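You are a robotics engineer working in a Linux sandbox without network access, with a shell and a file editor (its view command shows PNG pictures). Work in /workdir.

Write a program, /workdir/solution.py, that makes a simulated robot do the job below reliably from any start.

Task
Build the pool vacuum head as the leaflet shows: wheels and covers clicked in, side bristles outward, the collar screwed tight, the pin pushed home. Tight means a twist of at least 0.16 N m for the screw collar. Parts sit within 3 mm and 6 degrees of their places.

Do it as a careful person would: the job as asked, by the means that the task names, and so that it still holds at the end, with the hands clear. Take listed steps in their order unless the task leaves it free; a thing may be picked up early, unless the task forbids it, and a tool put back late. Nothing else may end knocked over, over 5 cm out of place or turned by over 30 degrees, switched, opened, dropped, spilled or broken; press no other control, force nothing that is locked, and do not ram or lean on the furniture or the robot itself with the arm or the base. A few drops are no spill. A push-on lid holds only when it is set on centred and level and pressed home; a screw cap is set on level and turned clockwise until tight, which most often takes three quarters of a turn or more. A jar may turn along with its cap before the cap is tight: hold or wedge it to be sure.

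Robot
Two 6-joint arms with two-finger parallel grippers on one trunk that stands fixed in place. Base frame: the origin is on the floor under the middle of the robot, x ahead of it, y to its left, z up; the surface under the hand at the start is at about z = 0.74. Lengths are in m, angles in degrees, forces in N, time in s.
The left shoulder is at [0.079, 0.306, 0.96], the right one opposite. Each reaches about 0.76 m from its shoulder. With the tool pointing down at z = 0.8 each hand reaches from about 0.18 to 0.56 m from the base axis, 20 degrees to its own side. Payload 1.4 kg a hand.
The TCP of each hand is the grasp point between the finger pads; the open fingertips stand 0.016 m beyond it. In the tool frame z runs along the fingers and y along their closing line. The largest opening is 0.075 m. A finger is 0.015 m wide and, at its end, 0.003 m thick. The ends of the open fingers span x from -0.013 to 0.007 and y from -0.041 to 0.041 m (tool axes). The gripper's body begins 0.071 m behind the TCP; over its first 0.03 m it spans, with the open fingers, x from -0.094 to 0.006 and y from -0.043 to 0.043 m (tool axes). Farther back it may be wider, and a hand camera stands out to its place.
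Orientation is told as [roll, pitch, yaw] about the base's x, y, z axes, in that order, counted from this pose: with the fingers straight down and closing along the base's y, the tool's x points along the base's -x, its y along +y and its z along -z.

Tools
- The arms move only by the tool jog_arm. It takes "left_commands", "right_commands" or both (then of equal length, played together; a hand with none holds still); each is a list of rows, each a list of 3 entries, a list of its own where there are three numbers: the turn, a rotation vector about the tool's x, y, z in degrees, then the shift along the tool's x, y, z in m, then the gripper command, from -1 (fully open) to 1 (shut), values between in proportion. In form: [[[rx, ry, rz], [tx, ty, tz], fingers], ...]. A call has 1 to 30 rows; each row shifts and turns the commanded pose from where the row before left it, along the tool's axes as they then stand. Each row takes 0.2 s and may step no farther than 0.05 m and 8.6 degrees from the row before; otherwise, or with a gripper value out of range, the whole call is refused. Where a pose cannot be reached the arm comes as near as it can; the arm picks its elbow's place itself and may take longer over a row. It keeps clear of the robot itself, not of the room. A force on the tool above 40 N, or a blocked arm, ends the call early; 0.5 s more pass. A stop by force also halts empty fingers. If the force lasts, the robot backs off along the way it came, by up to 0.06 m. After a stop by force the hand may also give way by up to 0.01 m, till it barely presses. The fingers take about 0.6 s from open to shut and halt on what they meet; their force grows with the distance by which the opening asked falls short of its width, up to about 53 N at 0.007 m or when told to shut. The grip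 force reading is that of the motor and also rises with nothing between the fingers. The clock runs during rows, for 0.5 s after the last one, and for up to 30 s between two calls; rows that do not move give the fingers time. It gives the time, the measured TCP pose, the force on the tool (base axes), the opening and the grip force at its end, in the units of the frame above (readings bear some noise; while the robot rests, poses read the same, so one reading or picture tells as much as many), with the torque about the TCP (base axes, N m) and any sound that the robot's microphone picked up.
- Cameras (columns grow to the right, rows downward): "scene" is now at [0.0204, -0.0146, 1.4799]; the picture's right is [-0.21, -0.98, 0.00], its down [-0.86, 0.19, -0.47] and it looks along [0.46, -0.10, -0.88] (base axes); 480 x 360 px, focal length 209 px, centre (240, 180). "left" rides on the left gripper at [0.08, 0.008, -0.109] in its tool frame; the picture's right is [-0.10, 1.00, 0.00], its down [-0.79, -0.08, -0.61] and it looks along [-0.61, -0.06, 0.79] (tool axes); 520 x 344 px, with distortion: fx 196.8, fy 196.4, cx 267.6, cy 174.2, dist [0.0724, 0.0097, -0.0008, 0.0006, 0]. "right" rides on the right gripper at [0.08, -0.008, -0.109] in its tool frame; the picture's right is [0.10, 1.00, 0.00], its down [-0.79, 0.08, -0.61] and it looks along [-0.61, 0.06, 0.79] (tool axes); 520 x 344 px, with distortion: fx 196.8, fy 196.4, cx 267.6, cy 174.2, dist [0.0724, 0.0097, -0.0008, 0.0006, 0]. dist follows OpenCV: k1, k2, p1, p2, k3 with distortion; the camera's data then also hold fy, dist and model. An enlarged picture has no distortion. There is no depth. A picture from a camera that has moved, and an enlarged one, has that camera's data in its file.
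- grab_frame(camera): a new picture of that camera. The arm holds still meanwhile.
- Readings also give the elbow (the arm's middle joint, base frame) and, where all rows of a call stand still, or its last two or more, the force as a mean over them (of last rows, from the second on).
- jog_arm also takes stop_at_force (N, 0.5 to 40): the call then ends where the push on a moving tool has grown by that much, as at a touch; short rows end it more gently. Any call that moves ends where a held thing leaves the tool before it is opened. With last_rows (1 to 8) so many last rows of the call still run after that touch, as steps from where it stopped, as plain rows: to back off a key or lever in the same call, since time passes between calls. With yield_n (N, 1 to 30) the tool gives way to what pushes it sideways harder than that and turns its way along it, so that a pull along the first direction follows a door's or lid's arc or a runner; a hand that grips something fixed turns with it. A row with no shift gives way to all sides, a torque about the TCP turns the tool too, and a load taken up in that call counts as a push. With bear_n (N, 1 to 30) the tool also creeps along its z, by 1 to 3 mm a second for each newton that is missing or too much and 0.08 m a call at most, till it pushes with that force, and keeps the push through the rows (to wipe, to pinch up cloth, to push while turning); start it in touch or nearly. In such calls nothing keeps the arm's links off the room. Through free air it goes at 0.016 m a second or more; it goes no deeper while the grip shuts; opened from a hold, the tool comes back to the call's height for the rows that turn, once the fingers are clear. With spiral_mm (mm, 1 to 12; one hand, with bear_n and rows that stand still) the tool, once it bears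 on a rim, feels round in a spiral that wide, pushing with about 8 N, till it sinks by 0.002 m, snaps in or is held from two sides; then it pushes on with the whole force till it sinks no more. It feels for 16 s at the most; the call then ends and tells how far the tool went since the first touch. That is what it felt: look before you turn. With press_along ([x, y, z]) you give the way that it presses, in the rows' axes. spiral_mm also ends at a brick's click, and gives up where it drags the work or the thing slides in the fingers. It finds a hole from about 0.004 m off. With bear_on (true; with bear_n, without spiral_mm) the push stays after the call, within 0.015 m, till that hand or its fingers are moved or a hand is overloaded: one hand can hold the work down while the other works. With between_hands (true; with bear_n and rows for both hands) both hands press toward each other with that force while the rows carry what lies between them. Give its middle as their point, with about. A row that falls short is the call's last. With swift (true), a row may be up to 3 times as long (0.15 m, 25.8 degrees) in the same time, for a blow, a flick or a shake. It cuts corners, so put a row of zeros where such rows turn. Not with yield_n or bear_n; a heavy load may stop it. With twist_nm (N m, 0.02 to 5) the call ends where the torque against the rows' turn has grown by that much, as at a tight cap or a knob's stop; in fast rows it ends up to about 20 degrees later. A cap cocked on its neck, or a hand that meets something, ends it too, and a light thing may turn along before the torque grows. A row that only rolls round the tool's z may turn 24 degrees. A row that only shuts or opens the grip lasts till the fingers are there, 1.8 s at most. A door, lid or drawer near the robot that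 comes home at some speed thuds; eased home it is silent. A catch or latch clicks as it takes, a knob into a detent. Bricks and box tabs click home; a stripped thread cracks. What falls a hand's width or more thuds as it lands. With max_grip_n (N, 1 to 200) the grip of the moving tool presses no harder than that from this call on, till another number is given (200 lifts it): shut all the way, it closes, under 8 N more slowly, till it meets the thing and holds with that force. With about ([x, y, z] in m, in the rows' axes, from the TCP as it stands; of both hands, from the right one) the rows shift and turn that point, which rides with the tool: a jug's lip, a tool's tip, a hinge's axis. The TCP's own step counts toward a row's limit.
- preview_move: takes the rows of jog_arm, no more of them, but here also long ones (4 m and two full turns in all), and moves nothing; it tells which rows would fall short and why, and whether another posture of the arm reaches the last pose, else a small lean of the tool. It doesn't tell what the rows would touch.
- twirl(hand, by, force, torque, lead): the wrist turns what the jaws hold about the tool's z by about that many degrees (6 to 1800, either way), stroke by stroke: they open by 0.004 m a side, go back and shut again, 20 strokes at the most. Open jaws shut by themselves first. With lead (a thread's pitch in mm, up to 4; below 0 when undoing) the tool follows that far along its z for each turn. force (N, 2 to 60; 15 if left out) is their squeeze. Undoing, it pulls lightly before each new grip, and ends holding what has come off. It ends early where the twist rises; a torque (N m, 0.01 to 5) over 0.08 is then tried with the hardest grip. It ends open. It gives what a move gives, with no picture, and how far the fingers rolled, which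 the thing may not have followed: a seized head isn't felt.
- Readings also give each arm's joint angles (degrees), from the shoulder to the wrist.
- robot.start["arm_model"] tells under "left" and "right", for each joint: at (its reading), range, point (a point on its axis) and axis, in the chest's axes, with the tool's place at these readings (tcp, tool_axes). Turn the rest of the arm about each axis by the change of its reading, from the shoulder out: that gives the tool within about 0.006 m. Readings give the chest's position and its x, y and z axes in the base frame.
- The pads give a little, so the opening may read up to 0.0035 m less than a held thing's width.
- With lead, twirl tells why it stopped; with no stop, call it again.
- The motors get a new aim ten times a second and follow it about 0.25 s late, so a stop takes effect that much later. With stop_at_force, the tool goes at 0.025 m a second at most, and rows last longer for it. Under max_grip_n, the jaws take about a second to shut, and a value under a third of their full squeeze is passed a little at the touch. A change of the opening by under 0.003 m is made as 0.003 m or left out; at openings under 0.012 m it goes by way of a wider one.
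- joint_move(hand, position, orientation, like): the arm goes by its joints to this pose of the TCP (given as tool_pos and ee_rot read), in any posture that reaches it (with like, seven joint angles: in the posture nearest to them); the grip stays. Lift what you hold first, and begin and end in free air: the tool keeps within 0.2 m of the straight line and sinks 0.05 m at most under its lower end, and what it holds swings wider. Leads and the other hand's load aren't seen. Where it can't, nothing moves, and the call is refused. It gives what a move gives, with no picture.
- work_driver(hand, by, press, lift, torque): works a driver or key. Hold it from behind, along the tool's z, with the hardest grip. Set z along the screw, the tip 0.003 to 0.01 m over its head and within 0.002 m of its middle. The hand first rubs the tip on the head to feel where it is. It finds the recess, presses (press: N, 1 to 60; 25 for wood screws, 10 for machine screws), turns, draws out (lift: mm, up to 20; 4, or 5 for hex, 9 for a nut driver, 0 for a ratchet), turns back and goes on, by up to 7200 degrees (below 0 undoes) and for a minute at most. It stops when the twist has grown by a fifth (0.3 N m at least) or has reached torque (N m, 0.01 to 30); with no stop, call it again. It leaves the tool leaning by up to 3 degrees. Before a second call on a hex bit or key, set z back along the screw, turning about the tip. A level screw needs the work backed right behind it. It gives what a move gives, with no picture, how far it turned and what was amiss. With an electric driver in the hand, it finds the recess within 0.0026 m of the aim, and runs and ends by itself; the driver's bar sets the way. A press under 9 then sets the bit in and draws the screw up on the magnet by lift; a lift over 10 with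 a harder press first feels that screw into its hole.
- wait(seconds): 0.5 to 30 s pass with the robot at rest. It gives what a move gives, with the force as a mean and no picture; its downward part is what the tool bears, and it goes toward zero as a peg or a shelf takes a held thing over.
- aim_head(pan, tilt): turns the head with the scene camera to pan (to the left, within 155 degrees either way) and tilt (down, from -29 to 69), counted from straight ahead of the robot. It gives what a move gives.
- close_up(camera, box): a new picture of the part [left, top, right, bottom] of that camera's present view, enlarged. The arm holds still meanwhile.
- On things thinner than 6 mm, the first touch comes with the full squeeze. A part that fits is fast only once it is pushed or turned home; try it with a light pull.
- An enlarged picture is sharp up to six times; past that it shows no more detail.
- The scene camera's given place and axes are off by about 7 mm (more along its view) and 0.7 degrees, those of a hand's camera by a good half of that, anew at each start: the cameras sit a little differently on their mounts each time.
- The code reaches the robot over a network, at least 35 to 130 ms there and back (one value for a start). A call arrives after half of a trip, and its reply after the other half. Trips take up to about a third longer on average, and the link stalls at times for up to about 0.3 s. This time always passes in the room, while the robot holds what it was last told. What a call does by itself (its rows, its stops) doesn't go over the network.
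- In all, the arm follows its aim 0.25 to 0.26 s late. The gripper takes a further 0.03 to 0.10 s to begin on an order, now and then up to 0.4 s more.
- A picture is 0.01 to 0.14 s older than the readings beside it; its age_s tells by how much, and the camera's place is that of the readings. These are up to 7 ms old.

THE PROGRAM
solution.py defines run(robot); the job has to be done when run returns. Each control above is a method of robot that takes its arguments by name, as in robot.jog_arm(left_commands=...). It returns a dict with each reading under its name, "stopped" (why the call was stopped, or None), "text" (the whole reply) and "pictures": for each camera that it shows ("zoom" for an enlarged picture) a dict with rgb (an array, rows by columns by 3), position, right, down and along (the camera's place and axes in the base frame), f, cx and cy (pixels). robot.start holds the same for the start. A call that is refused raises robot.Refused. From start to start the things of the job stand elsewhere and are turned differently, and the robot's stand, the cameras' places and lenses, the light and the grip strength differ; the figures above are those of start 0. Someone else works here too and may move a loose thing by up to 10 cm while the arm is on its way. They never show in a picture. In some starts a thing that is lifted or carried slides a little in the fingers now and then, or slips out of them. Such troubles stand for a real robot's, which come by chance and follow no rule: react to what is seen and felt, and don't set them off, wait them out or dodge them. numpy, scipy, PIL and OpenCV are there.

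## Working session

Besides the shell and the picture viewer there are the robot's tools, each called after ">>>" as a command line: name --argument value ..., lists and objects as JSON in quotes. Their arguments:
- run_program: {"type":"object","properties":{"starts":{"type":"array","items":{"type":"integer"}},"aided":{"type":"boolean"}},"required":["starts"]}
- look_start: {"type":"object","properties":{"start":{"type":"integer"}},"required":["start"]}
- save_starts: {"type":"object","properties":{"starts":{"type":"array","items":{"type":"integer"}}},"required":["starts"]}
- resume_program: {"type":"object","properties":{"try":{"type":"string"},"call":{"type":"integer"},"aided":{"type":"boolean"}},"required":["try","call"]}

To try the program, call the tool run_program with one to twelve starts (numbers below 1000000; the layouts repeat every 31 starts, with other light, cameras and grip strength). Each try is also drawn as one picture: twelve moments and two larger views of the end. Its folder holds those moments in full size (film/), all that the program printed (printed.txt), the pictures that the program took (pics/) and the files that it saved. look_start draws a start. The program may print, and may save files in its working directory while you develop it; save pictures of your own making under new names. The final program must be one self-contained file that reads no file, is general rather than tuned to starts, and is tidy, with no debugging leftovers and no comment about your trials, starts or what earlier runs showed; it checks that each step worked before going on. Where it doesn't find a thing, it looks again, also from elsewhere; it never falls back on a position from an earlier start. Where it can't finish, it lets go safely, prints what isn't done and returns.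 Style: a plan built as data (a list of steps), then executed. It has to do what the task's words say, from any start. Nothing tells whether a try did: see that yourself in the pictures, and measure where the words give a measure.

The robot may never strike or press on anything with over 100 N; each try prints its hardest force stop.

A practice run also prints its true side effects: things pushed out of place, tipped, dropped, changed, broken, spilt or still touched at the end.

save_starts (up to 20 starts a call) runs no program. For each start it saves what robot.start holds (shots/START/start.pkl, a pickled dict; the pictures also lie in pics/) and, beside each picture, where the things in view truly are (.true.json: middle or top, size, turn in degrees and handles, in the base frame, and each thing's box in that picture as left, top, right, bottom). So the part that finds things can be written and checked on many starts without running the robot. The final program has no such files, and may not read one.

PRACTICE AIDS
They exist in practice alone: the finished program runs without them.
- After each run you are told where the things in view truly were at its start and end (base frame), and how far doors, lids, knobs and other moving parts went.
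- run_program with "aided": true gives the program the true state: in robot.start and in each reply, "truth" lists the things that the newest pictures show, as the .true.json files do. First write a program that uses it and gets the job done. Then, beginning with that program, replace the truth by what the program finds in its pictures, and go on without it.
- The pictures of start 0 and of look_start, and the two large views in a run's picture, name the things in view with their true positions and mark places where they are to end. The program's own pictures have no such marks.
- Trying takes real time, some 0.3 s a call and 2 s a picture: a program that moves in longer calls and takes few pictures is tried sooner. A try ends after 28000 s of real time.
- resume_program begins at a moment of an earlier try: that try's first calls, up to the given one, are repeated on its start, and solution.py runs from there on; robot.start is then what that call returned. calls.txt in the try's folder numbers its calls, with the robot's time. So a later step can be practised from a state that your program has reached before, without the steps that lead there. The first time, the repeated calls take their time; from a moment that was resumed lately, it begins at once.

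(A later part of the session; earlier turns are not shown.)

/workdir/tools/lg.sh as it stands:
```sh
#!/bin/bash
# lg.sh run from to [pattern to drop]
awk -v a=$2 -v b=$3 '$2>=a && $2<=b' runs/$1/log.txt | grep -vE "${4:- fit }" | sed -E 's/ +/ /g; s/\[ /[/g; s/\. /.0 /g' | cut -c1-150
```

```bash
cd /workdir; cat dev/x21.py; for s in 93 98 109 111 112; do echo == $s; ls runs/021_start$s/state | tr '\n' ' '; grep -n "STEP\|step" runs/021_start$s/log.txt | tail -8; done
```

```text
RNG = np.random.default_rng(); DROPS = {}
_listen = Arm.listen
def listen(arm, reply):
    if reply.get('truth'): DEV['truth'] = reply['truth']
    _listen(arm, reply)
Arm.listen = listen
_travel = Worker.travel
def travel(w, goal):
    if w.hold and DROPS.get(w.kind.name, 0) > 0 and w.hold.fits and not DEV.get('busy'):
        DROPS[w.kind.name] -= 1; arm, b = w.arm, w.bench; part = w.held(); DEV['busy'] = True
        rel = Relief(b.obstacles()); pts = cloud(w.kind.shape, 8 * MM)
        for _ in range(400):
            deck = RNG.random() < .55; f = RNG.random()
            p = apply(b.deck, np.array([RNG.uniform(-.08, .08), RNG.uniform(-.185, .185), 0])) if deck else part[:3, 3] * f + goal[:3, 3] * (1 - f)
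            tilt = RNG.uniform(0, 20 if deck else 60) * DEG; a = RNG.uniform(0, 7)
            T = pose(p, rot(np.array([np.cos(a), np.sin(a), 0]) * tilt) @ rz(RNG.uniform(-1, 1)) @ part[:3, :3]); T = shifted(T, UP * (RNG.uniform(.015, .045) - rel.gap(apply(T, pts), 2)))
            tool = T @ w.hold.tool
            if T[2, 3] < .87 and np.isfinite(reach_cost(arm, tool[None], [0 * UP, .06 * UP])[0] + crowding_cost(tool[None], w.hold.width, rel)[0]): break
        try: _travel(w, tool)
        finally: DEV['busy'] = False
        note('DROP', w.kind.name, deck, T[:3, 3] * 1e3, 'tilt %.0f' % (tilt / DEG)); width = w.hold.width
        arm.open(width + 8 * MM); arm.open(width + 8 * MM); arm.shut(30); w.check_grip()
    return _travel(w, goal)
Worker.travel = travel
_identify = Bench.identify
def identify(b, kind, point, views):
    ok = _identify(b, kind, point, views); T = b.loose[-1].T if ok else pose(point)
    near = sorted((t for t in DEV.get('truth') or [] if isinstance(t, dict)), key=lambda t: norm(np.array(t.get('middle', t.get('top', [9, 9, 9]))) - T[:3, 3]))[:1]
    note('IDENT', kind.name, ok, T[:3, 3] * 1e3, 'up', np.round(T[2, :3], 2).tolist(), str(near)[:150]); return ok
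Bench.identify = identify

class Rubbing(Seating):
    def insist(self):
        gate = self.next_gate(); side = self.bench.deck[:3, :3] @ self.across[np.argmin(gate[1:])]; arm = self.arm
        arm.press(self.way() * 2.5, self.tip(), self.way() * 2 * MM, 3)
        J = arm.chain.jacobian(arm.q, self.tip())[:3]; n = 56
        wave = np.sin(np.arange(n) * 2 * np.pi / 8) * np.linspace(.8, 3, n)
        arm.send(arm.aim + np.outer(wave, side @ J / STIFFNESS)); arm.relax(2)
class Spiral(Seating):
    def insist(self):
        arm = self.arm
        r = arm.robot.jog_arm(**{arm.side + '_commands': [[[0, 0, 0], [0, 0, 0], arm.fingers]] * 3}, bear_n=5, spiral_mm=2, press_along=list(self.way() @ arm.T[:3, :3]))
        arm.take(r); note('SPIRAL', {k: str(v)[:200] for k, v in r.items() if not k.startswith(('left_', 'right_', 'chest', 'head', 'text', 'truth', 'pictures'))})
        arm.aim = arm.q + arm.lead(np.zeros(6), arm.q); arm.resume()
class ForkTrials:
    def __init__(s, w, seat, tool): s.a = w, seat, tool
    def run(s):
        for trial in range(9):
            self = (Seating, Rubbing, Spiral)[trial % 3](*s.a); note('TRIAL fork', trial); d0 = self.bench.deck; out = []; t0 = DEV['t']
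            if trial % 3: self.odds = np.roll(self.odds, RNG.choice([-4, 4], 2), (0, 1))
            self.approach(); self.set_out(self.kind.gates[0])
            for _ in range(8):
                gate = self.next_gate()
                if gate is None:
                    self.push_home(); self.arm.relax(); self.look(); break
                self.try_gate(gate); out.append(int(gate[0]))
            note('RESULT fork', type(self).__name__, out, '%.1f' % self.standing()[0], self.standing()[1], 'deck', offset(d0, self.bench.deck)[[0, 1, 5]] / [MM, MM, DEG], DEV['t'] - t0)
            self.arm.rise(0.05)
        Seating(*s.a).run()
def run(robot):
    k = dev_claim('x21')
    if k % 5 == 2:
        SEATINGS[FORK] = ForkTrials; steps = [0, 5, 6, 7, 8, 19, 20, 21]
    elif k % 5 in (0, 3):
        steps = [0, 5, 6, 7, 8, 9, 10]; DROPS.update(weight=5, cover=2)
    elif k % 5 == 1:
        steps = [0, 1, 2, 5, 6, 13, 15]; DROPS.update(wheel=2, weight=2, brush=1, ring=1)
    else:
        steps = [0, 5, 16, 17, 19, 20]; DROPS.update(weight=1, swivel=1, collar=1, fork=1, pin=1)
    print('group', k % 5); dev_run(robot, steps, go_on=True)
== 93
00.pkl 01.pkl 02.pkl 03.pkl 04.pkl 05.pkl 06.pkl 07.pkl 08.pkl 09.pkl 10.pkl 11.pkl 12.pkl 13.pkl 14.pkl 15.pkl 16.pkl 17.pkl 18.pkl 19.pkl 20.pkl 21.pkl 22.pkl 506: 878  1518 STEP 15 fit the ring real 3165 cpu 164
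533: 925  1593 STEP 16 fit the swivel real 3292 cpu 169
557: 957  1638 STEP 17 fit the collar real 3387 cpu 173
585: 998  1706 STEP 18 screw the collar tight real 3534 cpu 177
667:1134  2053 STEP 19 fit the fork real 4577 cpu 190
788:1392  2391 STEP 20 fit the pin real 5638 cpu 203
841:1487  2526 STEP 21 push the pin home real 5913 cpu 209
865:1584  2698 STEP 22 take the hands clear real 6264 cpu 226
== 98
00.pkl 01.pkl 02.pkl 03.pkl 04.pkl 05.pkl 06.pkl 07.pkl 08.pkl 09.pkl 10.pkl 11.pkl 12.pkl 13.pkl 14.pkl 15.pkl 16.pkl 17.pkl 18.pkl 19.pkl 20.pkl 21.pkl 22.pkl 544: 889  1424 STEP 15 fit the ring real 3143 cpu 138
583: 959  1547 STEP 16 fit the swivel real 3328 cpu 152
605: 992  1596 STEP 17 fit the collar real 3428 cpu 156
652:1112  1826 STEP 18 screw the collar tight real 3797 cpu 189
744:1264  2191 STEP 19 fit the fork real 4918 cpu 201
884:1544  2555 STEP 20 fit the pin real 6149 cpu 214
919:1591  2626 STEP 21 push the pin home real 6299 cpu 219
932:1627  2693 STEP 22 take the hands clear real 6453 cpu 221
== 109
00.pkl 01.pkl 02.pkl 03.pkl 04.pkl 05.pkl 06.pkl 07.pkl 08.pkl 09.pkl 10.pkl 11.pkl 12.pkl 13.pkl 14.pkl 15.pkl 16.pkl 17.pkl 18.pkl 19.pkl 20.pkl 649:1044  1699 STEP 14 fit the brush no. 2 real 3669 cpu 249
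710:1168  1928 STEP 15 fit the ring real 4024 cpu 271
736:1221  2009 STEP 16 fit the swivel real 4140 cpu 276
758:1252  2054 STEP 17 fit the collar real 4212 cpu 280
789:1296  2117 STEP 18 screw the collar tight real 4328 cpu 284
915:1497  2513 STEP 19 fit the fork real 5665 cpu 298
974:1641  2712 STEP 20 fit the pin real 6294 cpu 306
1008:1705  2809 STEP 21 push the pin home real 6460 cpu 316
== 111
00.pkl 01.pkl 02.pkl 03.pkl 04.pkl 05.pkl 06.pkl 07.pkl 08.pkl 09.pkl 10.pkl 11.pkl 12.pkl 13.pkl 14.pkl 15.pkl 16.pkl 17.pkl 18.pkl 19.pkl 20.pkl 21.pkl 22.pkl 483: 773  1240 STEP 15 fit the ring real 2749 cpu 124
508: 818  1308 STEP 16 fit the swivel real 2871 cpu 130
532: 859  1372 STEP 17 fit the collar real 2984 cpu 134
565: 905  1443 STEP 18 screw the collar tight real 3133 cpu 140
663:1229  2100 STEP 19 fit the fork real 5025 cpu 177
710:1323  2224 STEP 20 fit the pin real 5412 cpu 183
782:1443  2383 STEP 21 push the pin home real 5792 cpu 197
788:1459  2416 STEP 22 take the hands clear real 5886 cpu 197
== 112
00.pkl 01.pkl 02.pkl 03.pkl 04.pkl 05.pkl 06.pkl 07.pkl 08.pkl 09.pkl 10.pkl 11.pkl 12.pkl 13.pkl 14.pkl 15.pkl 16.pkl 17.pkl 18.pkl 19.pkl 20.pkl 21.pkl 22.pkl 571:1012  1644 STEP 15 fit the ring real 3485 cpu 153
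602:1064  1721 STEP 16 fit the swivel real 3628 cpu 158
624:1114  1801 STEP 17 fit the collar real 3744 cpu 161
654:1153  1856 STEP 18 screw the collar tight real 3878 cpu 166
721:1280  2183 STEP 19 fit the fork real 4876 cpu 178
767:1381  2320 STEP 20 fit the pin real 5288 cpu 183
807:1474  2466 STEP 21 push the pin home real 5546 cpu 202
815:1490  2500 STEP 22 take the hands clear real 5627 cpu 203
```

```bash
cd /workdir; tools/lg.sh 021_start111 2100 2420 " fit |trim"; echo; tools/lg.sh 021_start112 2320 2500 " fit |trim"
```

```text
1229 2100 STATE 18
1235 2112 take fork right 0.9 at [562.9 -432.8 802.6] w 0.028 q [-15.9 50.8 63.1 48.2 89.6 -2.9]
1242 2123 grip 27.099999999999998 28.0 47.1
1244 2125 held 0.45 [1.1 0.1 -1.5 -0.2 -1.4 0.0 ] w 27.1
1244 2125 place True [401.8 34.4 858.6] q [43.5 41.7 74.6 46.2 88.5 -4.1]
1248 2130 standing 108.9 [6.9 -1.6] [-0.2 0.2 -0.1]
1251 2134 standing 51.7 [1.4 -1.3] [0.1 -0.3 -0.6]
1262 2148 standing 52.2 [2.4 1.8] [0.3 -0.5 0.1]
1264 2151 standing 37.7 [-1.3 -1.2] [-0.7 0.6 0.2]
1264 2151 GATE 44 aim [0.0 0.] passed
1267 2153 standing 20.3 [-0.2 -0.0 ] [-0.3 -0.4 -0.4]
1280 2170 standing 20.9 [2.4 -0.1] [-0.4 -0.9 0.2]
1294 2189 standing 16.0 [1.8 -0.6] [-0.9 -0.5 0.2]
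1294 2189 INSIST
1297 2192 standing 16.2 [1.7 -0.7] [-0.8 -0.5 0.2]
1297 2192 GATE 15.6 aim [0.0 0.] BLOCKED farther -0.4
1301 2196 standing 18.6 [1.0 0.4] [-0.6 -0.3 -0.3]
1315 2215 held 0.50 [0.8 -0.0 -1.1 -0.2 -0.4 -0.4] w 27.1
1315 2215 standing 11.2 [-0.7 -1.0 ] [-0.7 -0.1 0.3]
1315 2215 GATE 15.6 aim [-0.2 0.0 ] passed
1317 2218 standing -0.2 [-0.8 -0.3] [-0.8 0.2 0.1]
1318 2220 press 6 [-1.0 -0.8 8.8]
1323 2224 SEATED fork 0.47 0.49 [-0.6 0.8 -0.1 -0.7 0.3 -0.2] [-0.3 1.2 -0.6] 
1323 2224 STATE 19
1328 2234 TROUBLE Lost('the pin is not where it was') 
1347 2262 take pin right 10.1 at [242.6 -277.4 747.6] w 0.0156 q [23.2 21.4 142.6 25.5 95.1 -43.8]
1353 2271 grip 15.0 15.6 50.2
1355 2273 held 0.51 [-1.1 -0.2 -0.9 -1.0 3.0 -1.1] w 15.0
1355 2273 place False [299.7 -213.3 758.2] q [31.6 27.2 130.8 27.3 93.9 -59.7]
1365 2288 take pin right 4.2 at [298.2 -216.1 746.4] w 0.0156 q [5.2 18.9 144.7 13.8 56.4 -84.8]
1370 2295 grip 15.2 15.6 49.0
1372 2298 held 0.51 [-0.7 0.1 1.0 0.2 -0.1 -0.1] w 15.2
1372 2298 place True [403.9 -8.7 801.5] q [33.1 37.9 98.5 25.0 59.9 -54.2]
1376 2303 standing 35.3 [1.3 110.8] [0.4 0.5 0.4]
1379 2307 standing 34.6 [6.0 -0.2] [0.7 0.6 -0.5]
1381 2308 standing 35.4 [4.9 -0.6] [0.4 0.9 -0.4]
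1383 2311 standing 30.4 [0.6 -0.4] [0.3 0.9 0.2]
1385 2313 held 0.54 [1.4 -0.2 -2.1 0.3 2.9 0.3] w 15.2
1385 2313 standing 28.3 [3.6 0.1] [-3.5 -0.1 -1.0 ]
1385 2313 GATE 29 aim [0.0 0.] BLOCKED
1388 2315 held 0.51 [0.5 0.1 -1.2 -0.1 -1.8 -0.4] w 15.2
1388 2315 standing 37.5 [7.0 5.4] [2.2 -0.9 -0.5]
1397 2327 standing 38.4 [7.1 0.4] [2.0 -0.1 -1.7]
1407 2341 standing 31.1 [2.7 0.6] [2.1 -0.8 -0.3]
1409 2343 standing 31.6 [2.5 -2.8] [-1.9 1.1 -1.4]
1409 2343 GATE 29 aim [0.0 0.] BLOCKED
1412 2345 standing 36.7 [7.6 -0.4] [-0.1 0.8 -1.6]
1424 2361 standing 37.7 [6.5 0.1] [-0.4 1.0 -1.5]
1427 2365 standing 28.8 [0.4 0.6] [-0.0 0.9 -0.3]
1429 2367 held 0.50 [-0.3 0.0 0.7 0.2 1.3 -0.2] w 15.2
1429 2367 standing 17.7 [0.1 -1.7] [-1.2 -0.3 0.4]
1429 2367 GATE 29 aim [0.0 0.] passed
1432 2370 standing 17.4 [-0.0 -1.7] [-1.4 0.2 -0.5]
1432 2370 light 6 10.3
1435 2374 standing 17.0 [0.2 -2.5] [-2.1 0.3 -0.6]
1435 2374 light 12 9.9
1438 2378 standing 14.4 [0.0 -2.4] [-1.1 -0.2 -0.3]
1438 2378 light 20 17.4
1443 2383 SEATED pin 0.51 0.58 [0.0 -19.4 -0.1 1.1 -0.0 0.1] [0.0 -16.9 -2.4] 
1443 2383 STATE 20
1443 2383 STEP 21 push the pin home real 5792 cpu 197
1454 2402 squeeze at [1.3 1.0 1.5 0.3 -0.1 0.1] [0.8 2.2 1.2]
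1456 2411 squeeze 8 w 53.9 8.7
1457 2412 squeeze 30 w 53.7 27.2
1459 2416 STATE 21
1459 2416 STEP 22 take the hands clear real 5886 cpu 197

1381 2320 SEATED fork 0.50 0.50 [0.5 -0.3 -1.0 -0.2 0.6 -0.1] [0.7 -0.1 -1.5] 
1381 2320 STATE 19
1387 2333 pull right [651.5 -409.8 744.7] [660.2 -411.4 766.0 ] [-68.8 12.8 -0.0 ] [-5.5 70.9 47.6 35.9 93.1 -83.6]
1410 2375 pull right [570.3 -400.2 748.3] [580.4 -402.2 770.2] [-68.7 13.5 -0.0 ] [-15.5 54.4 77.3 29.1 89.6 87.7]
1440 2420 take pin right 5.5 at [488.5 -384.2 747.9] w 0.0156 q [-2.4 53.9 78.4 53.9 124.2 101.5]
1447 2430 grip 14.8 15.6 48.1
1449 2432 held 0.55 [-0.7 -0.1 -0.6 0.1 0.2 0.1] w 14.8
1449 2432 place True [494.8 -149.0 802.1] q [13.2 45.9 82.6 43.5 59.6 -72.1]
1454 2443 deck 0.53 [0.7 -3.6 -2.0 0.6 0.8 -0.1]
1454 2443 standing 31.6 [-1.2 113.5] [-1.0 -1.3 -0.0 ]
1457 2447 deck 0.47 [-0.5 4.2 2.4 -0.3 -0.8 0.4]
1457 2447 held 0.48 [-0.6 0.0 1.3 0.1 -1.1 -0.2] w 14.8
1457 2447 standing 38.9 [5.0 -0.2] [1.5 0.2 -1.2]
1462 2453 standing 35.1 [2.2 0.3] [1.6 0.2 -0.5]
1464 2455 held 0.52 [0.2 0.2 0.2 -0.5 3.7 -0.3] w 14.8
1464 2455 standing 26.2 [-2.1 -2.6] [-2.2 0.4 1.2]
1466 2457 standing 19.8 [0.4 -3.0 ] [-0.7 0.3 -0.9]
1466 2457 GATE 29 aim [0.0 0.] passed
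1469 2461 held 0.54 [0.7 0.0 -0.5 -0.3 3.5 -0.1] w 16.0
1469 2461 standing 13.8 [0.6 -2.0 ] [-4.0 0.1 0.1]
1469 2461 light 6 4.8
1474 2466 SEATED pin 0.45 0.51 [0.5 -16.6 -0.1 -1.6 2.1 1.4] [0.6 -15.9 -0.9] 
1474 2466 STATE 20
1474 2466 STEP 21 push the pin home real 5546 cpu 202
1480 2480 deck 0.48 [0.0 -3.2 0.8 0.2 1.0 0.0 ]
1485 2486 deck 0.39 [0.6 1.6 -0.3 -0.1 -0.0 0.2]
1485 2486 squeeze at [0.8 -1.0 1.0 0.2 -0.1 -0.1] [-0.7 -0.6 -0.6]
1487 2494 squeeze 8 w 54.2 7.5
1488 2496 squeeze 30 w 53.8 27.6
1490 2500 STATE 21
1490 2500 STEP 22 take the hands clear real 5627 cpu 203
```

```bash
cd /workdir; for s in 93 96 97 98 101 103 104 109 111 112; do echo == $s; cat runs/021_start$s/printed.txt | head -5; done
```

```text
== 93
== 96
FAILED fit the fork Lost('no fork is in sight')
== 97
FAILED fit the brush no. 2 Trouble('the deck is not in sight')
== 98
== 101
FAILED fit the brush no. 2 Lost('the brush is not where it was')
== 103
FAILED fit the cover no. 4 Trouble('the cover is out of reach')
== 104
FAILED fit the fork Lost('the fork is not where it was')
== 109
FAILED push the pin home Lost('the deck is not where it was')
== 111
== 112
```

```bash
cd /workdir; tools/lg.sh 021_start93 2391 2700 " fit |trim"; echo; tools/lg.sh 021_start109 2712 3100 " fit |trim" | head -70;  echo; tools/lg.sh 021_start98 2555 2700 " fit |trim"
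```

```text
1392 2391 SEATED fork 0.48 0.48 [0.1 0.4 -1.2 0.3 0.6 0.7] [-0.0 0.5 -0.8] 
1392 2391 STATE 19
1397 2401 take pin right 11.5 at [585.7 -402.6 744.6] w 0.0156 q [-23.0 78.3 39.4 63.8 61.4 91.8]
1405 2413 grip 15.2 15.6 53.5
1407 2415 held 0.60 [-0.7 0.2 0.3 -0.5 0.2 0.7] w 15.2
1407 2415 place False [479.8 -354.6 759.5] q [-21.0 64.8 67.4 63.8 62.7 64.0 ]
1419 2434 take pin right 4.2 at [479.7 -349.5 746.3] w 0.0156 q [2.5 49.4 87.6 47.2 123.6 90.5]
1425 2443 grip 15.2 15.6 53.1
1427 2445 held 0.44 [-0.3 0.1 0.3 0.5 0.2 -1.7] w 15.2
1427 2445 place True [390.3 -187.8 801.6] q [10.4 27.1 116.4 31.9 57.5 -75.8]
1432 2456 standing 35.5 [1.6 112.7] [0.7 -0.1 -0.0 ]
1435 2460 standing 38.4 [3.7 -1.1] [-0.3 0.3 -1.3]
1448 2477 standing 34.7 [2.4 0.9] [-0.3 -0.1 -0.3]
1462 2496 held 0.53 [-0.0 0.2 0.0 0.4 1.2 -0.0 ] w 15.2
1462 2496 standing 28.1 [0.0 -1.5] [-1.4 -0.1 -0.1]
1464 2499 standing 25.8 [0.7 -0.7] [-1.1 -0.1 -0.9]
1464 2499 GATE 29 aim [0.0 0.] BLOCKED
1467 2501 held 0.52 [0.1 -0.4 -0.1 -0.4 -1.2 -0.4] w 15.2
1467 2501 standing 36.9 [3.1 0.5] [1.3 0.1 -0.9]
1474 2510 standing 37.3 [3.6 -0.2] [1.2 0.1 -0.7]
1477 2515 held 0.49 [0.4 0.4 -0.5 0.5 1.1 0.2] w 15.2
1477 2515 standing 29.2 [-0.9 -0.9] [0.2 0.3 -0.2]
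1479 2517 standing 21.0 [-0.2 -1.5] [-0.5 -0.1 -0.7]
1479 2517 GATE 29 aim [-0.2 0.0 ] passed
1482 2520 standing 13.7 [0.1 -2.0 ] [-0.8 0.1 -0.2]
1482 2520 light 6 9.7
1487 2526 SEATED pin 0.45 0.57 [0.1 -16.6 -2.9 -2.5 -0.8 -0.6] [0.1 -16.6 -2.9] 
1487 2526 STATE 20
1487 2526 STEP 21 push the pin home real 5913 cpu 209
1497 2544 deck 0.43 [-0.6 2.6 -0.1 -0.0 0.0 -0.5]
1497 2544 squeeze at [-0.2 -0.3 0.3 0.1 0.1 1.2] [-0.9 -0.8 -1.6]
1499 2553 squeeze 8 w 70.7 5.0
1500 2555 squeeze 30 w 62.5 31.2
1502 2559 TROUBLE Trouble('the pin does not go home') 
1510 2571 deck 0.28 [-3.0 10.1 -1.7 0.6 -0.6 -3.5]
1510 2571 TROUBLE Lost('the deck is not where it was') 
1533 2608 deck 0.56 [0.0 -2.5 -0.0 -0.0 -0.0 0.4]
1538 2613 deck 0.36 [-0.3 3.3 -0.1 -0.2 -0.2 -0.3]
1538 2613 squeeze at [0.6 -2.0 1.0 0.5 0.2 0.5] [-0.9 -0.8 0.6]
1540 2623 squeeze 8 w 72.5 8.4
1541 2625 squeeze 30 w 62.2 30.7
1543 2629 TROUBLE Trouble('the pin does not go home') 
1551 2641 deck 0.23 [-4.4 12.3 2.0 0.2 0.8 -4.0 ]
1551 2641 TROUBLE Lost('the deck is not where it was') 
1579 2683 deck 0.39 [-1.3 1.5 0.2 -0.0 -0.0 0.1]
1579 2683 squeeze at [1.4 -1.0 0.5 0.3 -0.1 -0.3] [-0.3 0.3 -0.1]
1581 2692 squeeze 8 w 71.4 9.5
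1582 2694 squeeze 30 w 53.6 25.6
1584 2698 STATE 21
1584 2698 STEP 22 take the hands clear real 6264 cpu 226

1641 2712 SEATED fork 0.43 0.51 [0.1 -0.3 -0.9 -0.6 0.9 0.0 ] [-1.4 -2.1 -0.0 ] 
1641 2712 STATE 19
1647 2722 pull right [676.9 -209.1 746.3] [685.7 -207.8 766.7] [-69.3 -10.2 -0.0 ] [3.6 72.3 47.6 29.3 88.6 85.3]
1670 2764 take pin right 4.3 at [603.6 -222.6 745.9] w 0.0156 q [13.7 65.2 57.3 40.7 120.6 55.0 ]
1677 2774 grip 15.0 15.6 53.9
1679 2776 held 0.51 [1.0 -0.0 -1.5 0.3 0.2 -0.1] w 15.0
1679 2776 place True [422.8 83.9 801.0 ] q [41.5 51.8 73.2 32.8 66.2 -44.3]
1683 2783 standing 39.9 [-2.4 110.9] [-0.8 -0.4 -0.1]
1686 2786 deck 0.44 [-0.2 -2.6 1.7 -0.2 -1.2 0.3]
1686 2786 standing 34.5 [10.9 0.1] [0.5 0.7 -1.3]
1692 2794 standing 37.4 [7.6 -0.5] [-0.1 1.4 -1.2]
1695 2797 held 0.49 [0.1 0.1 0.9 0.5 2.6 0.8] w 15.0
1695 2797 standing 27.0 [-1.2 -2.7] [-2.7 1.1 -0.6]
1697 2800 standing 19.7 [0.2 -1.9] [-0.2 0.0 0.2]
1697 2800 GATE 29 aim [0.0 0.] passed
1700 2804 standing 14.9 [-0.5 -2.6] [-0.8 0.4 -0.1]
1700 2804 light 6 9.0
1705 2809 deck 0.49 [-0.0 -3.9 1.1 0.2 -1.0 0.1]
1705 2809 SEATED pin 0.46 0.56 [0.6 -16.9 -0.2 0.7 0.8 0.3] [0.5 -14.3 -3.0 ] 
1705 2809 STATE 20
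1705 2809 STEP 21 push the pin home real 6460 cpu 316
1711 2822 deck 0.36 [-0.9 1.8 1.0 0.1 1.9 0.2]
1716 2827 squeeze at [2.4 0.9 4.5 0.2 -0.2 0.7] [-0.3 -2.0 0.8]
1718 2834 squeeze 8 w 27.2 6.6
1719 2836 squeeze 30 w 26.7 32.1
1721 2840 TROUBLE Trouble('the pin does not go home') 
1729 2851 deck 0.53 [2.4 -3.5 -0.5 -0.1 0.9 0.6]
1732 2854 deck 0.33 [-1.2 2.7 -0.3 -0.3 -0.7 -0.4]
1735 2858 squeeze at [0.5 1.2 2.3 0.1 -0.2 0.5] [-1.6 -2.4 0.3]
1737 2866 squeeze 8 w 34.3 6.2
1738 2868 squeeze 30 w 33.8 29.5
1740 2872 TROUBLE Trouble('the pin does not go home') 
1748 2883 deck 0.37 [-0.1 -5.8 1.2 0.3 1.6 0.5]
1751 2886 deck 0.39 [-0.3 1.9 -0.6 -0.3 -1.1 -0.3]
1759 2896 deck 0.38 [0.5 0.3 -0.4 -0.0 0.0 0.0 ]
1759 2896 squeeze at [-0.8 -0.2 0.6 -0.1 0.2 0.0 ] [2.0 2.8 -0.3]
1761 2905 squeeze 8 w 72.2 6.9
1762 2907 squeeze 30 w 34.5 23.4
1764 2911 TROUBLE Trouble('the pin does not go home') 
1772 2922 deck 0.34 [2.1 -0.5 1.9 0.3 -1.0 0.1]
1775 2925 deck 0.32 [-1.1 -1.9 -0.0 -0.0 -0.0 0.6]
1778 2928 deck 0.22 [-1.7 1.3 0.2 0.0 -0.0 0.1]
1778 2928 TROUBLE Lost('the deck is not where it was') 
1799 2962 deck 0.36 [0.1 -1.9 -0.2 -0.0 0.6 0.1]
1806 2970 deck 0.32 [-1.9 2.2 2.5 0.0 6.2 -0.5]
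1806 2970 squeeze at [-3.3 -1.2 9.2 0.4 -6.6 0.3] [0.6 2.9 2.1]
1808 2981 squeeze 8 w 69.5 9.4
1809 2982 squeeze 30 w 60.7 20.9
1811 2986 TROUBLE Trouble('the pin does not go home') 
1819 2999 deck 0.25 [8.6 3.2 12.6 -1.6 0.7 2.3]
1819 2999 TROUBLE Lost('the deck is not where it was') 
1839 3031 deck 0.39 [-0.8 -0.4 0.1 -0.0 0.8 0.1]
1846 3037 deck 0.38 [0.9 -0.0 -1.4 -0.4 0.4 -0.5]
1846 3037 squeeze at [-2.3 -1.5 0.6 0.2 -0.3 0.7] [-1.1 -2.2 -0.3]
1848 3047 squeeze 8 w 34.8 6.3
1849 3048 squeeze 30 w 34.5 26.4
1851 3052 TROUBLE Trouble('the pin does not go home') 
1859 3065 deck 0.30 [1.5 -0.2 -2.8 0.5 -0.7 -0.2]
1862 3068 deck 0.24 [0.1 -2.6 7.0 0.5 -0.6 0.8]
1862 3068 TROUBLE Lost('the deck is not where it was') 

1544 2555 SEATED fork 0.49 0.48 [0.2 -0.0 -0.1 0.6 0.4 -0.2] [0.5 -0.3 -0.6] 
1544 2555 STATE 19
1551 2573 take pin right 4.2 at [373.1 -393.4 749.1] w 0.0156 q [-9.3 21.9 139.0 -2.9 115.0 46.5]
1557 2582 grip 15.0 15.6 50.5
1559 2584 held 0.52 [0.0 0.0 -0.3 -0.4 0.2 0.3] w 15.0
1559 2584 place True [464.8 40.4 801.1] q [35.3 50.6 74.3 32.9 63.9 -50.5]
1563 2591 held 0.55 [-0.4 -0.0 1.1 -0.1 1.8 -0.4] w 15.0
1563 2591 standing 37.7 [-0.2 106.9] [-2.0 -0.4 0.3]
1566 2595 standing 36.5 [10.0 -1.] [0.1 0.3 -1.5]
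1572 2603 standing 36.7 [6.6 0.4] [-0.1 1.2 -1.0 ]
1578 2610 held 0.56 [0.1 -0.1 -0.6 0.7 -1.8 -0.1] w 15.0
1578 2610 standing 30.2 [0.7 2.2] [1.7 0.5 -0.4]
1580 2613 held 0.55 [-0.2 0.1 0.9 -0.2 2.0 -0.3] w 15.0
1580 2613 standing 19.3 [-0.6 -2.0 ] [-1.9 -0.0 0.5]
1580 2613 GATE 29 aim [0.0 0.] passed
1583 2617 standing 15.7 [0.5 -2.7] [-1.7 0.5 -0.3]
1583 2617 light 6 9.4
1586 2621 standing 13.3 [-0.5 -2.7] [-0.7 0.0 0.0 ]
1586 2621 light 12 9.0
1591 2626 SEATED pin 0.55 0.62 [-0.4 -17.1 -0.1 0.6 -0.4 -0.5] [-0.7 -15.7 -1.6] 
1591 2626 STATE 20
1591 2626 STEP 21 push the pin home real 6299 cpu 219
1604 2649 squeeze at [-0.6 -0.2 1.5 -0.4 0.1 -1.2] [0.1 -0.8 0.0 ]
1606 2656 squeeze 8 w 26.7 6.9
1607 2657 squeeze 30 w 26.5 28.2
1609 2662 TROUBLE Trouble('the pin does not go home') 
1619 2676 deck 0.38 [-1.7 2.7 -0.2 0.0 0.0 -0.2]
1622 2679 deck 0.54 [1.3 -2.8 -0.3 -0.0 0.0 0.2]
1622 2679 squeeze at [-1.2 3.8 2.8 0.2 -0.3 -0.1] [-0.7 -1.8 2.4]
1624 2688 squeeze 8 w 54.0 11.8
1625 2689 squeeze 30 w 53.5 26.8
1627 2693 STATE 21
1627 2693 STEP 22 take the hands clear real 6453 cpu 221
```

```bash
cd /workdir; for s in 93 96 98 104 109 111 112; do echo == $s; awk '/STEP 19/,/STATE 19/' runs/021_start$s/log.txt | grep -E "GATE|TROUBLE|take|place" | awk '{ if ($3=="GATE") printf "%s%s ", $4, ($NF=="passed"?"+":"-"); else if ($3=="TROUBLE") {printf "[%s %s %s %s %s %s] ", $2,$4,$5,$6,$7,$8} else printf "<%s> ", $3}'; echo; done; tools/lg.sh 021_start98 2191 2330 " fit |trim"
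```

```text
== 93
<take> <place> 44+ 15.6- 15.6- 15.6- 15.6- 15.6- 15.6- 15.6- 15.6- 15.6+ 
== 96
<take> <place> 44+ 15.6- 15.6- 15.6- 15.6- 15.6- 15.6- 15.6- 15.6- 15.6- 15.6- 15.6- 15.6- 15.6- 15.6- 15.6- 15.6- 15.6- 15.6- 15.6- 15.6+ [3050 Lost('the fork is not in] [3513 Lost('no fork is in sight')] [3981 Lost('no fork is in sight')] [4457 Lost('no fork is in sight')] [4902 Lost('no fork is in sight')] [5380 Lost('no fork is in sight')] [5829 Lost('no fork is in sight')] [6325 Lost('no fork is in sight')] 
== 98
<take> <place> 44+ 15.6- 15.6- 15.6- 15.6- 15.6- 15.6- 15.6- 15.6- 15.6- 15.6+ 
== 104
<take> <place> 44+ 15.6- 15.6- 15.6- 15.6- 15.6- 15.6- 15.6- 15.6- 15.6- 15.6- 15.6- 15.6- 15.6- 15.6- 15.6- 15.6- 15.6- 15.6- 15.6- 15.6- 15.6- 15.6- 15.6+ [2949 Lost('the fork is not in] <take> [3008 Lost('the fork is not where] [3081 Lost('the fork is not where] [3174 Lost('the fork is not where] [3266 Lost('the fork is not where] [3370 Lost('the fork is not where] [3448 Lost('the fork is not where] [3551 Lost('the fork is not where] 
== 109
<take> <place> 44+ 15.6- 15.6- 15.6+ 
== 111
<take> <place> 44+ 15.6- 15.6+ 
== 112
<take> <place> 44+ 15.6- 15.6+ 
1264 2191 STATE 18
1270 2205 take fork left 0.9 at [275.3 95.9 800.9] w 0.028 q [40.6 16.4 117.5 49.9 70.3 -97.0 ]
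1275 2213 grip 27.0 28.0 46.4
1277 2215 held 0.53 [-0.2 0.2 0.0 -0.6 0.3 0.3] w 27.0
1277 2215 place True [464.3 85.1 858.7] q [27.6 39.1 79.9 44.3 82.8 -18.0 ]
1281 2222 standing 107.7 [-0.4 -0.7] [-0.3 1.2 0.2]
1284 2226 standing 52.4 [2.1 0.2] [-0.0 -0.9 0.1]
1293 2238 held 0.49 [0.7 0.0 -1.1 0.2 -0.5 -0.5] w 27.0
1293 2238 standing 53.8 [2.3 -1.5] [-1.0 -1.1 0.2]
1304 2253 standing 35.7 [-3.1 0.4] [-0.8 0.5 -0.1]
1304 2253 GATE 44 aim [0.0 0.] passed
1307 2255 held 0.46 [-1.1 -0.0 1.0 0.0 1.5 -0.1] w 27.0
1307 2255 standing 22.1 [2.6 0.7] [0.7 0.5 0.2]
1320 2272 held 0.51 [1.1 0.0 -1.0 -0.0 -1.5 0.1] w 27.0
1320 2272 standing 21.3 [2.6 -0.2] [-0.5 -0.3 -0.2]
1326 2280 held 0.48 [-1.2 -0.2 1.0 -0.2 1.4 -0.0 ] w 27.0
1326 2280 standing 15.8 [0.8 0.1] [0.7 1.3 0.1]
1326 2280 INSIST
1329 2282 held 0.51 [1.2 0.2 -1.1 0.3 -1.5 0.1] w 27.0
1329 2282 standing 16.7 [0.8 0.1] [-0.4 0.3 0.0 ]
1329 2282 GATE 15.6 aim [0.0 0.] BLOCKED farther -0.7
1336 2291 held 0.46 [-0.6 -0.1 0.6 -0.3 1.4 -0.2] w 27.0
1336 2291 standing 18.9 [1.2 0.0 ] [0.6 1.0 0.3]
1350 2310 standing 15.2 [1.2 -0.1] [0.8 1.5 0.1]
1350 2310 INSIST
1353 2313 held 0.51 [1.4 0.2 -1.3 0.3 -1.5 0.2] w 27.0
1353 2313 standing 16.3 [1.2 0.2] [-0.4 0.5 -0.2]
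1353 2313 GATE 15.6 aim [-0.2 0.0 ] BLOCKED farther -1.1
1357 2317 held 0.47 [-0.6 -0.0 0.5 -0.2 1.3 -0.2] w 27.0
1357 2317 standing 18.8 [1.5 -0.3] [0.4 1.1 0.3]
1363 2325 standing 15.1 [1.3 0.0 ] [0.8 1.5 -0.1]
1363 2325 INSIST
1366 2328 standing 15.4 [0.9 0.8] [1.0 1.6 -0.1]
1366 2328 GATE 15.6 aim [0.4 0.0 ] BLOCKED farther -1.0
```

```bash
cd /workdir; tools/lg.sh 021_start111 1443 2100 " fit |deck moved|STOPPED" | cut -c1-135 | head -75
```

```text
 905 1443 SEATED collar 0.56 0.56 [-0.1 -0.1 9.0 0.2 -0.7 0.0 ] [-0.1 -0.3 9.3] 
 905 1443 STATE 17
 905 1443 STEP 18 screw the collar tight real 3133 cpu 140
 905 1443 best hold -3.1 11 right [46.7 51.9 67.3 53.1 83.5 -26.3] [44.6 52.0 66.9 59.9 97.2 70.9]
 916 1459 trim 3 [0.0 1.5 0.0 -0.1 -1.1 0.5]
 919 1462 trim 1 [0.0 -0.2 0.0 -1.0 0.3 0.0 ]
 922 1475 stroke 0 False w 55.0 [-1.5 1.5 -1.1 -0.2 0.1 -99.8] [0.09, -0.14, 0.02] [-8.0 -7.5 -0.6]
 928 1485 SEATED collar 0.54 0.55 [-0.4 -0.3 8.2 0.0 -1.1 -0.0 ] [-0.5 -0.6 8.6] 
 928 1485 trim 0 [0.0 0.2 0.0 -0.0 -0.9 0.1]
 930 1498 KEYS {'stopped in row 30 (right hand)': 'the torque grew by the amount asked; the commanded pose is now the measured one'}
 932 1500 resists [-0.1 0.1 -0.1 0.3 0.0 2.2] [0.4, -0.16, 0.11]
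 933 1502 resists [-0.0 0.0 -0.1 0.5 0.2 2.4] [0.41, -0.16, 0.15]
 934 1503 resists [-0.1 0.0 0.0 0.3 0.2 2.3] [0.4, -0.17, 0.14]
 934 1503 stroke 1 False w 54.3 [-1.1 1.2 -0.7 -0.8 1.2 -80.4] [0.4, -0.17, 0.14] [-5.9 -6.3 -1.2]
 939 1512 SEATED collar 0.55 0.56 [-0.3 -0.2 7.5 -0.0 -0.8 0.0 ] [-0.4 -0.3 7.6] 
 939 1512 trim 0 [0.0 -1.1 0.0 -0.7 0.6 -0.3]
 942 1526 stroke 2 False w 55.0 [-2.0 1.9 -0.6 -0.8 0.5 -99.3] [0.39, -0.33, 0.09] [-3.5 -4.3 0.3]
 948 1535 SEATED collar 0.53 0.54 [-0.4 -0.3 6.8 -0.0 -1.3 -0.0 ] [-0.6 -0.6 7.3] 
 949 1538 trim 1 [0.0 -0.4 0.0 -0.6 -0.9 0.0 ]
 952 1553 stroke 3 False w 54.3 [-2.0 2.7 -1.2 -1.4 0.6 -99.7] [0.55, -0.3, 0.01] [-0.8 -0.9 -0.2]
 958 1562 SEATED collar 0.57 0.58 [-0.3 -0.2 5.9 0.1 -0.6 0.0 ] [-0.3 -0.4 6.2] 
 959 1565 trim 1 [0.0 -0.5 0.0 -0.5 1.4 -0.0 ]
 962 1581 stroke 4 False w 55.0 [-1.1 0.7 -1.2 -0.8 0.2 -99.9] [0.3, -0.2, 0.01] [0.5 -2.1 -0.2]
 968 1591 SEATED collar 0.53 0.55 [-0.3 -0.2 5.0 0.2 -1.2 -0.0 ] [-0.6 -0.4 5.4] 
 970 1595 trim 2 [0.0 0.1 0.0 0.7 0.6 0.2]
 973 1607 stroke 5 False w 54.3 [-1.3 0.0 -0.9 -0.2 -0.3 -99.9] [-0.05, 0.02, 0.06] [-2.8 -3.9 0.9]
 979 1617 SEATED collar 0.56 0.56 [-0.2 -0.3 4.4 -0.1 -1.0 0.0 ] [-0.4 -0.5 4.7] 
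 982 1622 trim 3 [0.0 -0.1 0.0 0.2 0.4 -0.2]
 985 1636 stroke 6 False w 55.0 [-1.1 0.7 -0.8 0.1 -0.6 -99.8] [0.37, -0.21, -0.06] [-3.5 -4.7 0.2]
 991 1645 SEATED collar 0.58 0.58 [-0.3 -0.2 3.4 0.1 -0.5 0.0 ] [-0.3 -0.3 3.5] 
1003 1664 trim 11 [0.0 1.9 0.0 12.1 5.0 0.4]
1005 1670 KEYS {'stopped in row 5 (right hand)': 'the held thing left the tool; the commanded pose is now the measured one'}
1006 1670 stroke 7 False w 0.0 [6.6 9.2 2.0 4.0 -2.5 -6.9] [0.01, 0.02, -0.01] [-3.7 -4.2 -0.7]
1011 1675 SEATED collar 0.48 0.46 [-0.4 -0.1 3.2 0.1 -0.7 0.0 ] [-0.5 -0.8 4.1] 
1016 1684 trim 5 [0.0 1.0 0.0 0.9 -0.1 0.2]
1019 1698 stroke 8 False w 54.6 [-0.5 -0.5 -1.2 -0.1 -0.3 -99.9] [0.24, -0.22, 0.02] [1.0 -0.3 0.7]
1025 1708 SEATED collar 0.48 0.48 [-0.3 -0.4 2.7 -1.8 -1.4 -0.0 ] [-0.4 -0.6 3.0 ] 
1035 1722 trim 10 [0.0 0.4 0.0 -0.2 -0.0 0.2]
1038 1738 stroke 9 False w 54.8 [-1.5 1.2 -1.2 -0.1 -0.2 -100.1] [0.36, -0.12, 0.04] [0.7 -2.0 0.4]
1044 1748 SEATED collar 0.51 0.51 [-0.3 -0.3 1.8 -1.8 -0.9 0.0 ] [-0.4 -0.6 2.2] 
1047 1753 trim 3 [0.0 1.1 0.0 -0.7 0.7 0.1]
1050 1766 stroke 10 False w 54.8 [-1.4 1.4 -1.0 0.4 -1.0 -99.9] [0.02, 0.03, 0.06] [-5.7 -5.8 -0.9]
1056 1775 SEATED collar 0.51 0.51 [-0.4 -0.3 0.9 -1.9 -1.0 -0.0 ] [-0.5 -0.6 1.3] 
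1061 1784 trim 5 [0.0 0.1 0.0 1.3 0.5 0.1]
1064 1798 stroke 11 False w 54.3 [-0.8 -0.4 -1.3 0.3 -1.1 -98.6] [0.3, -0.05, 0.27] [-2.7 -5.3 -0.2]
1069 1807 SEATED collar 0.46 0.45 [-0.3 -0.3 0.1 -1.8 -0.3 0.0 ] [-0.4 -0.8 0.7] 
1081 1825 trim 11 [0.0 2.8 0.0 39.1 8.0 0.3]
1084 1842 stroke 12 False w 0.0 [1.7 -35.7 -1.1 7.1 2.4 -102.2] [-0.06, 0.22, 0.06] [1.7 -2.7 1.7]
1090 1852 deck 0.26 [-4.2 6.0 -18.3 1.9 -1.3 -2.1]
1090 1852 TROUBLE Lost('the deck is not where it was') 
1105 1868 best hold -3.1 11 right [46.1 51.7 67.6 53.0 83.2 -26.5] [44.0 51.8 67.3 59.8 96.9 70.6]
1111 1887 deck 0.28 [-3.8 5.6 -20.0 0.3 2.2 -1.6]
1111 1887 TROUBLE Lost('the deck is not where it was') 
1125 1900 best hold -3.1 11 right [46.1 51.7 67.6 53.0 83.2 -26.5] [44.0 51.8 67.3 59.8 96.9 70.6]
1131 1921 deck 0.28 [-3.2 4.9 -19.2 -0.1 1.9 -1.5]
1134 1924 deck 0.33 [0.5 1.1 2.1 0.7 1.9 0.0 ]
1146 1949 trim 11 [0.0 15.0 0.0 -6.2 -0.3 0.2]
1149 1951 deck 0.30 [-0.8 1.5 -0.2 0.4 0.2 0.2]
1161 1979 trim 11 [0.0 27.0 0.0 -10.4 -0.4 0.4]
1164 1993 stroke 0 False w 0.2 [20.0 6.6 -20.6 0.4 5.8 -101.1] [0.13, -0.08, 0.06] [0.8 -1.2 -0.6]
1166 1994 HEARD pop
1170 2003 deck 0.16 [-16.0 -1.5 0.8 -0.6 -1.3 1.9]
1170 2003 TROUBLE Lost('the deck is not where it was') 
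1185 2018 best hold -3.1 11 right [49.3 44.9 79.8 53.3 78.1 -73.3] [47.1 45.1 79.6 47.9 92.3 24.0 ]
1205 2057 trim 11 [0.0 1.6 0.0 3.2 -0.3 0.3]
1219 2076 trim 11 [0.0 0.3 0.0 3.0 0.1 -1.1]
1221 2087 KEYS {'stopped in row 29 (right hand)': 'the torque grew by the amount asked; the commanded pose is now the measured one'}
1223 2089 resists [-0.1 -0.0 0.0 0.0 -0.1 0.2] [0.09, 0.05, 0.48]
1223 2089 stroke 0 True w 54.3 [-1.0 -0.2 -0.7 -1.7 -1.0 -62.5] [0.09, 0.05, 0.48] [-0.8 -0.9 0.2]
1228 2097 SEATED collar 0.57 0.57 [-0.0 0.0 -0.0 -1.8 -1.0 -0.0 ] [-0.0 0.1 -0.1] pop
1229 2100 STATE 18
```

```bash
cd /workdir; for s in 93 96 97 98 101 103 104 109 111 112; do echo == $s; grep -E "TROUBLE|HEARD.*(pop|thud|crack)" runs/021_start$s/log.txt | sed -E 's/ +/ /g' | cut -c1-100 | head -9; done
```

```text
== 93
 179 398 TROUBLE Lost('the wheel is not where it was') 
1502 2559 TROUBLE Trouble('the pin does not go home') 
1510 2571 TROUBLE Lost('the deck is not where it was') 
1543 2629 TROUBLE Trouble('the pin does not go home') 
1551 2641 TROUBLE Lost('the deck is not where it was') 
== 96
 248 504 HEARD pop
1933 3050 TROUBLE Lost('the fork is not in its seat') 
2034 3513 TROUBLE Lost('no fork is in sight') 
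2136 3981 TROUBLE Lost('no fork is in sight') 
2238 4457 TROUBLE Lost('no fork is in sight') 
2340 4902 TROUBLE Lost('no fork is in sight') 
2442 5380 TROUBLE Lost('no fork is in sight') 
2544 5829 TROUBLE Lost('no fork is in sight') 
2646 6325 TROUBLE Lost('no fork is in sight') 
== 97
 261 439 TROUBLE Trouble('the wheel does not go in') 
 614 1018 TROUBLE Halted('stopped in row 8 (left hand): the held thing left the tool; the commanded 
 898 1468 TROUBLE Trouble('the fingers did not shut on the brush as they should') 
 906 1482 TROUBLE Lost('the brush is not where it was') 
1014 1655 TROUBLE Lost('the brush is not where it was') 
1027 1664 TROUBLE Trouble('the deck is not in sight') 
1040 1673 TROUBLE Trouble('the deck is not in sight') 
1053 1682 TROUBLE Trouble('the deck is not in sight') 
1066 1692 TROUBLE Trouble('the deck is not in sight') 
== 98
 611 966 TROUBLE Halted('stopped in row 5 (right hand): the arm was blocked; the commanded pose is n
 905 1457 TROUBLE Halted('stopped in row 10 (left hand): the held thing left the tool; the commanded
1012 1634 TROUBLE Halted('stopped in row 7 (right hand): the held thing left the tool; the commanded
1609 2662 TROUBLE Trouble('the pin does not go home') 
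== 101
 137 279 HEARD pop
 492 771 TROUBLE Trouble('the weight is out of reach') 
 894 1397 TROUBLE Halted('stopped in row 7 (right hand): the held thing left the tool; the commanded
 967 1589 TROUBLE Lost('the brush is not where it was') 
1006 1663 TROUBLE Halted('stopped in row 7 (right hand): the held thing left the tool; the commanded
1074 1844 TROUBLE Lost('the brush is not where it was') 
1159 1976 TROUBLE Trouble('the brush is not in its seat') 
1355 2202 TROUBLE Trouble('the brush does not go in') 
1369 2226 TROUBLE Lost('the brush is not where it was') 
== 103
 549 919 TROUBLE Trouble('the weight does not go in') 
 899 1491 TROUBLE Trouble('the cover is out of reach') 
 909 1506 TROUBLE Trouble('the cover is out of reach') 
 919 1521 TROUBLE Trouble('the cover is out of reach') 
 929 1537 TROUBLE Trouble('the cover is out of reach') 
 939 1552 TROUBLE Trouble('the cover is out of reach') 
 949 1568 TROUBLE Trouble('the cover is out of reach') 
 959 1583 TROUBLE Trouble('the cover is out of reach') 
 969 1598 TROUBLE Trouble('the cover is out of reach') 
== 104
 156 323 TROUBLE Lost('the wheel is not where it was') 
1788 2949 TROUBLE Lost('the fork is not in its seat') 
1818 3008 TROUBLE Lost('the fork is not where it was') 
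1852 3081 TROUBLE Lost('the fork is not where it was') 
1892 3174 TROUBLE Lost('the fork is not where it was') 
1933 3266 TROUBLE Lost('the fork is not where it was') 
1979 3370 TROUBLE Lost('the fork is not where it was') 
2015 3448 TROUBLE Lost('the fork is not where it was') 
2060 3551 TROUBLE Lost('the fork is not where it was') 
== 109
 609 976 TROUBLE Halted('stopped in row 8 (left hand): the held thing left the tool; the commanded p
 844 1374 TROUBLE Trouble('the brush does not go in') 
 924 1491 TROUBLE Lost('the brush is not in its seat') 
 943 1525 TROUBLE Lost('the brush is not where it was') 
1050 1718 TROUBLE Lost('the brush is not where it was') 
1721 2840 TROUBLE Trouble('the pin does not go home') 
1740 2872 TROUBLE Trouble('the pin does not go home') 
1764 2911 TROUBLE Trouble('the pin does not go home') 
1778 2928 TROUBLE Lost('the deck is not where it was') 
== 111
1090 1852 TROUBLE Lost('the deck is not where it was') 
1111 1887 TROUBLE Lost('the deck is not where it was') 
1166 1994 HEARD pop
1170 2003 TROUBLE Lost('the deck is not where it was') 
1328 2234 TROUBLE Lost('the pin is not where it was') 
== 112
```

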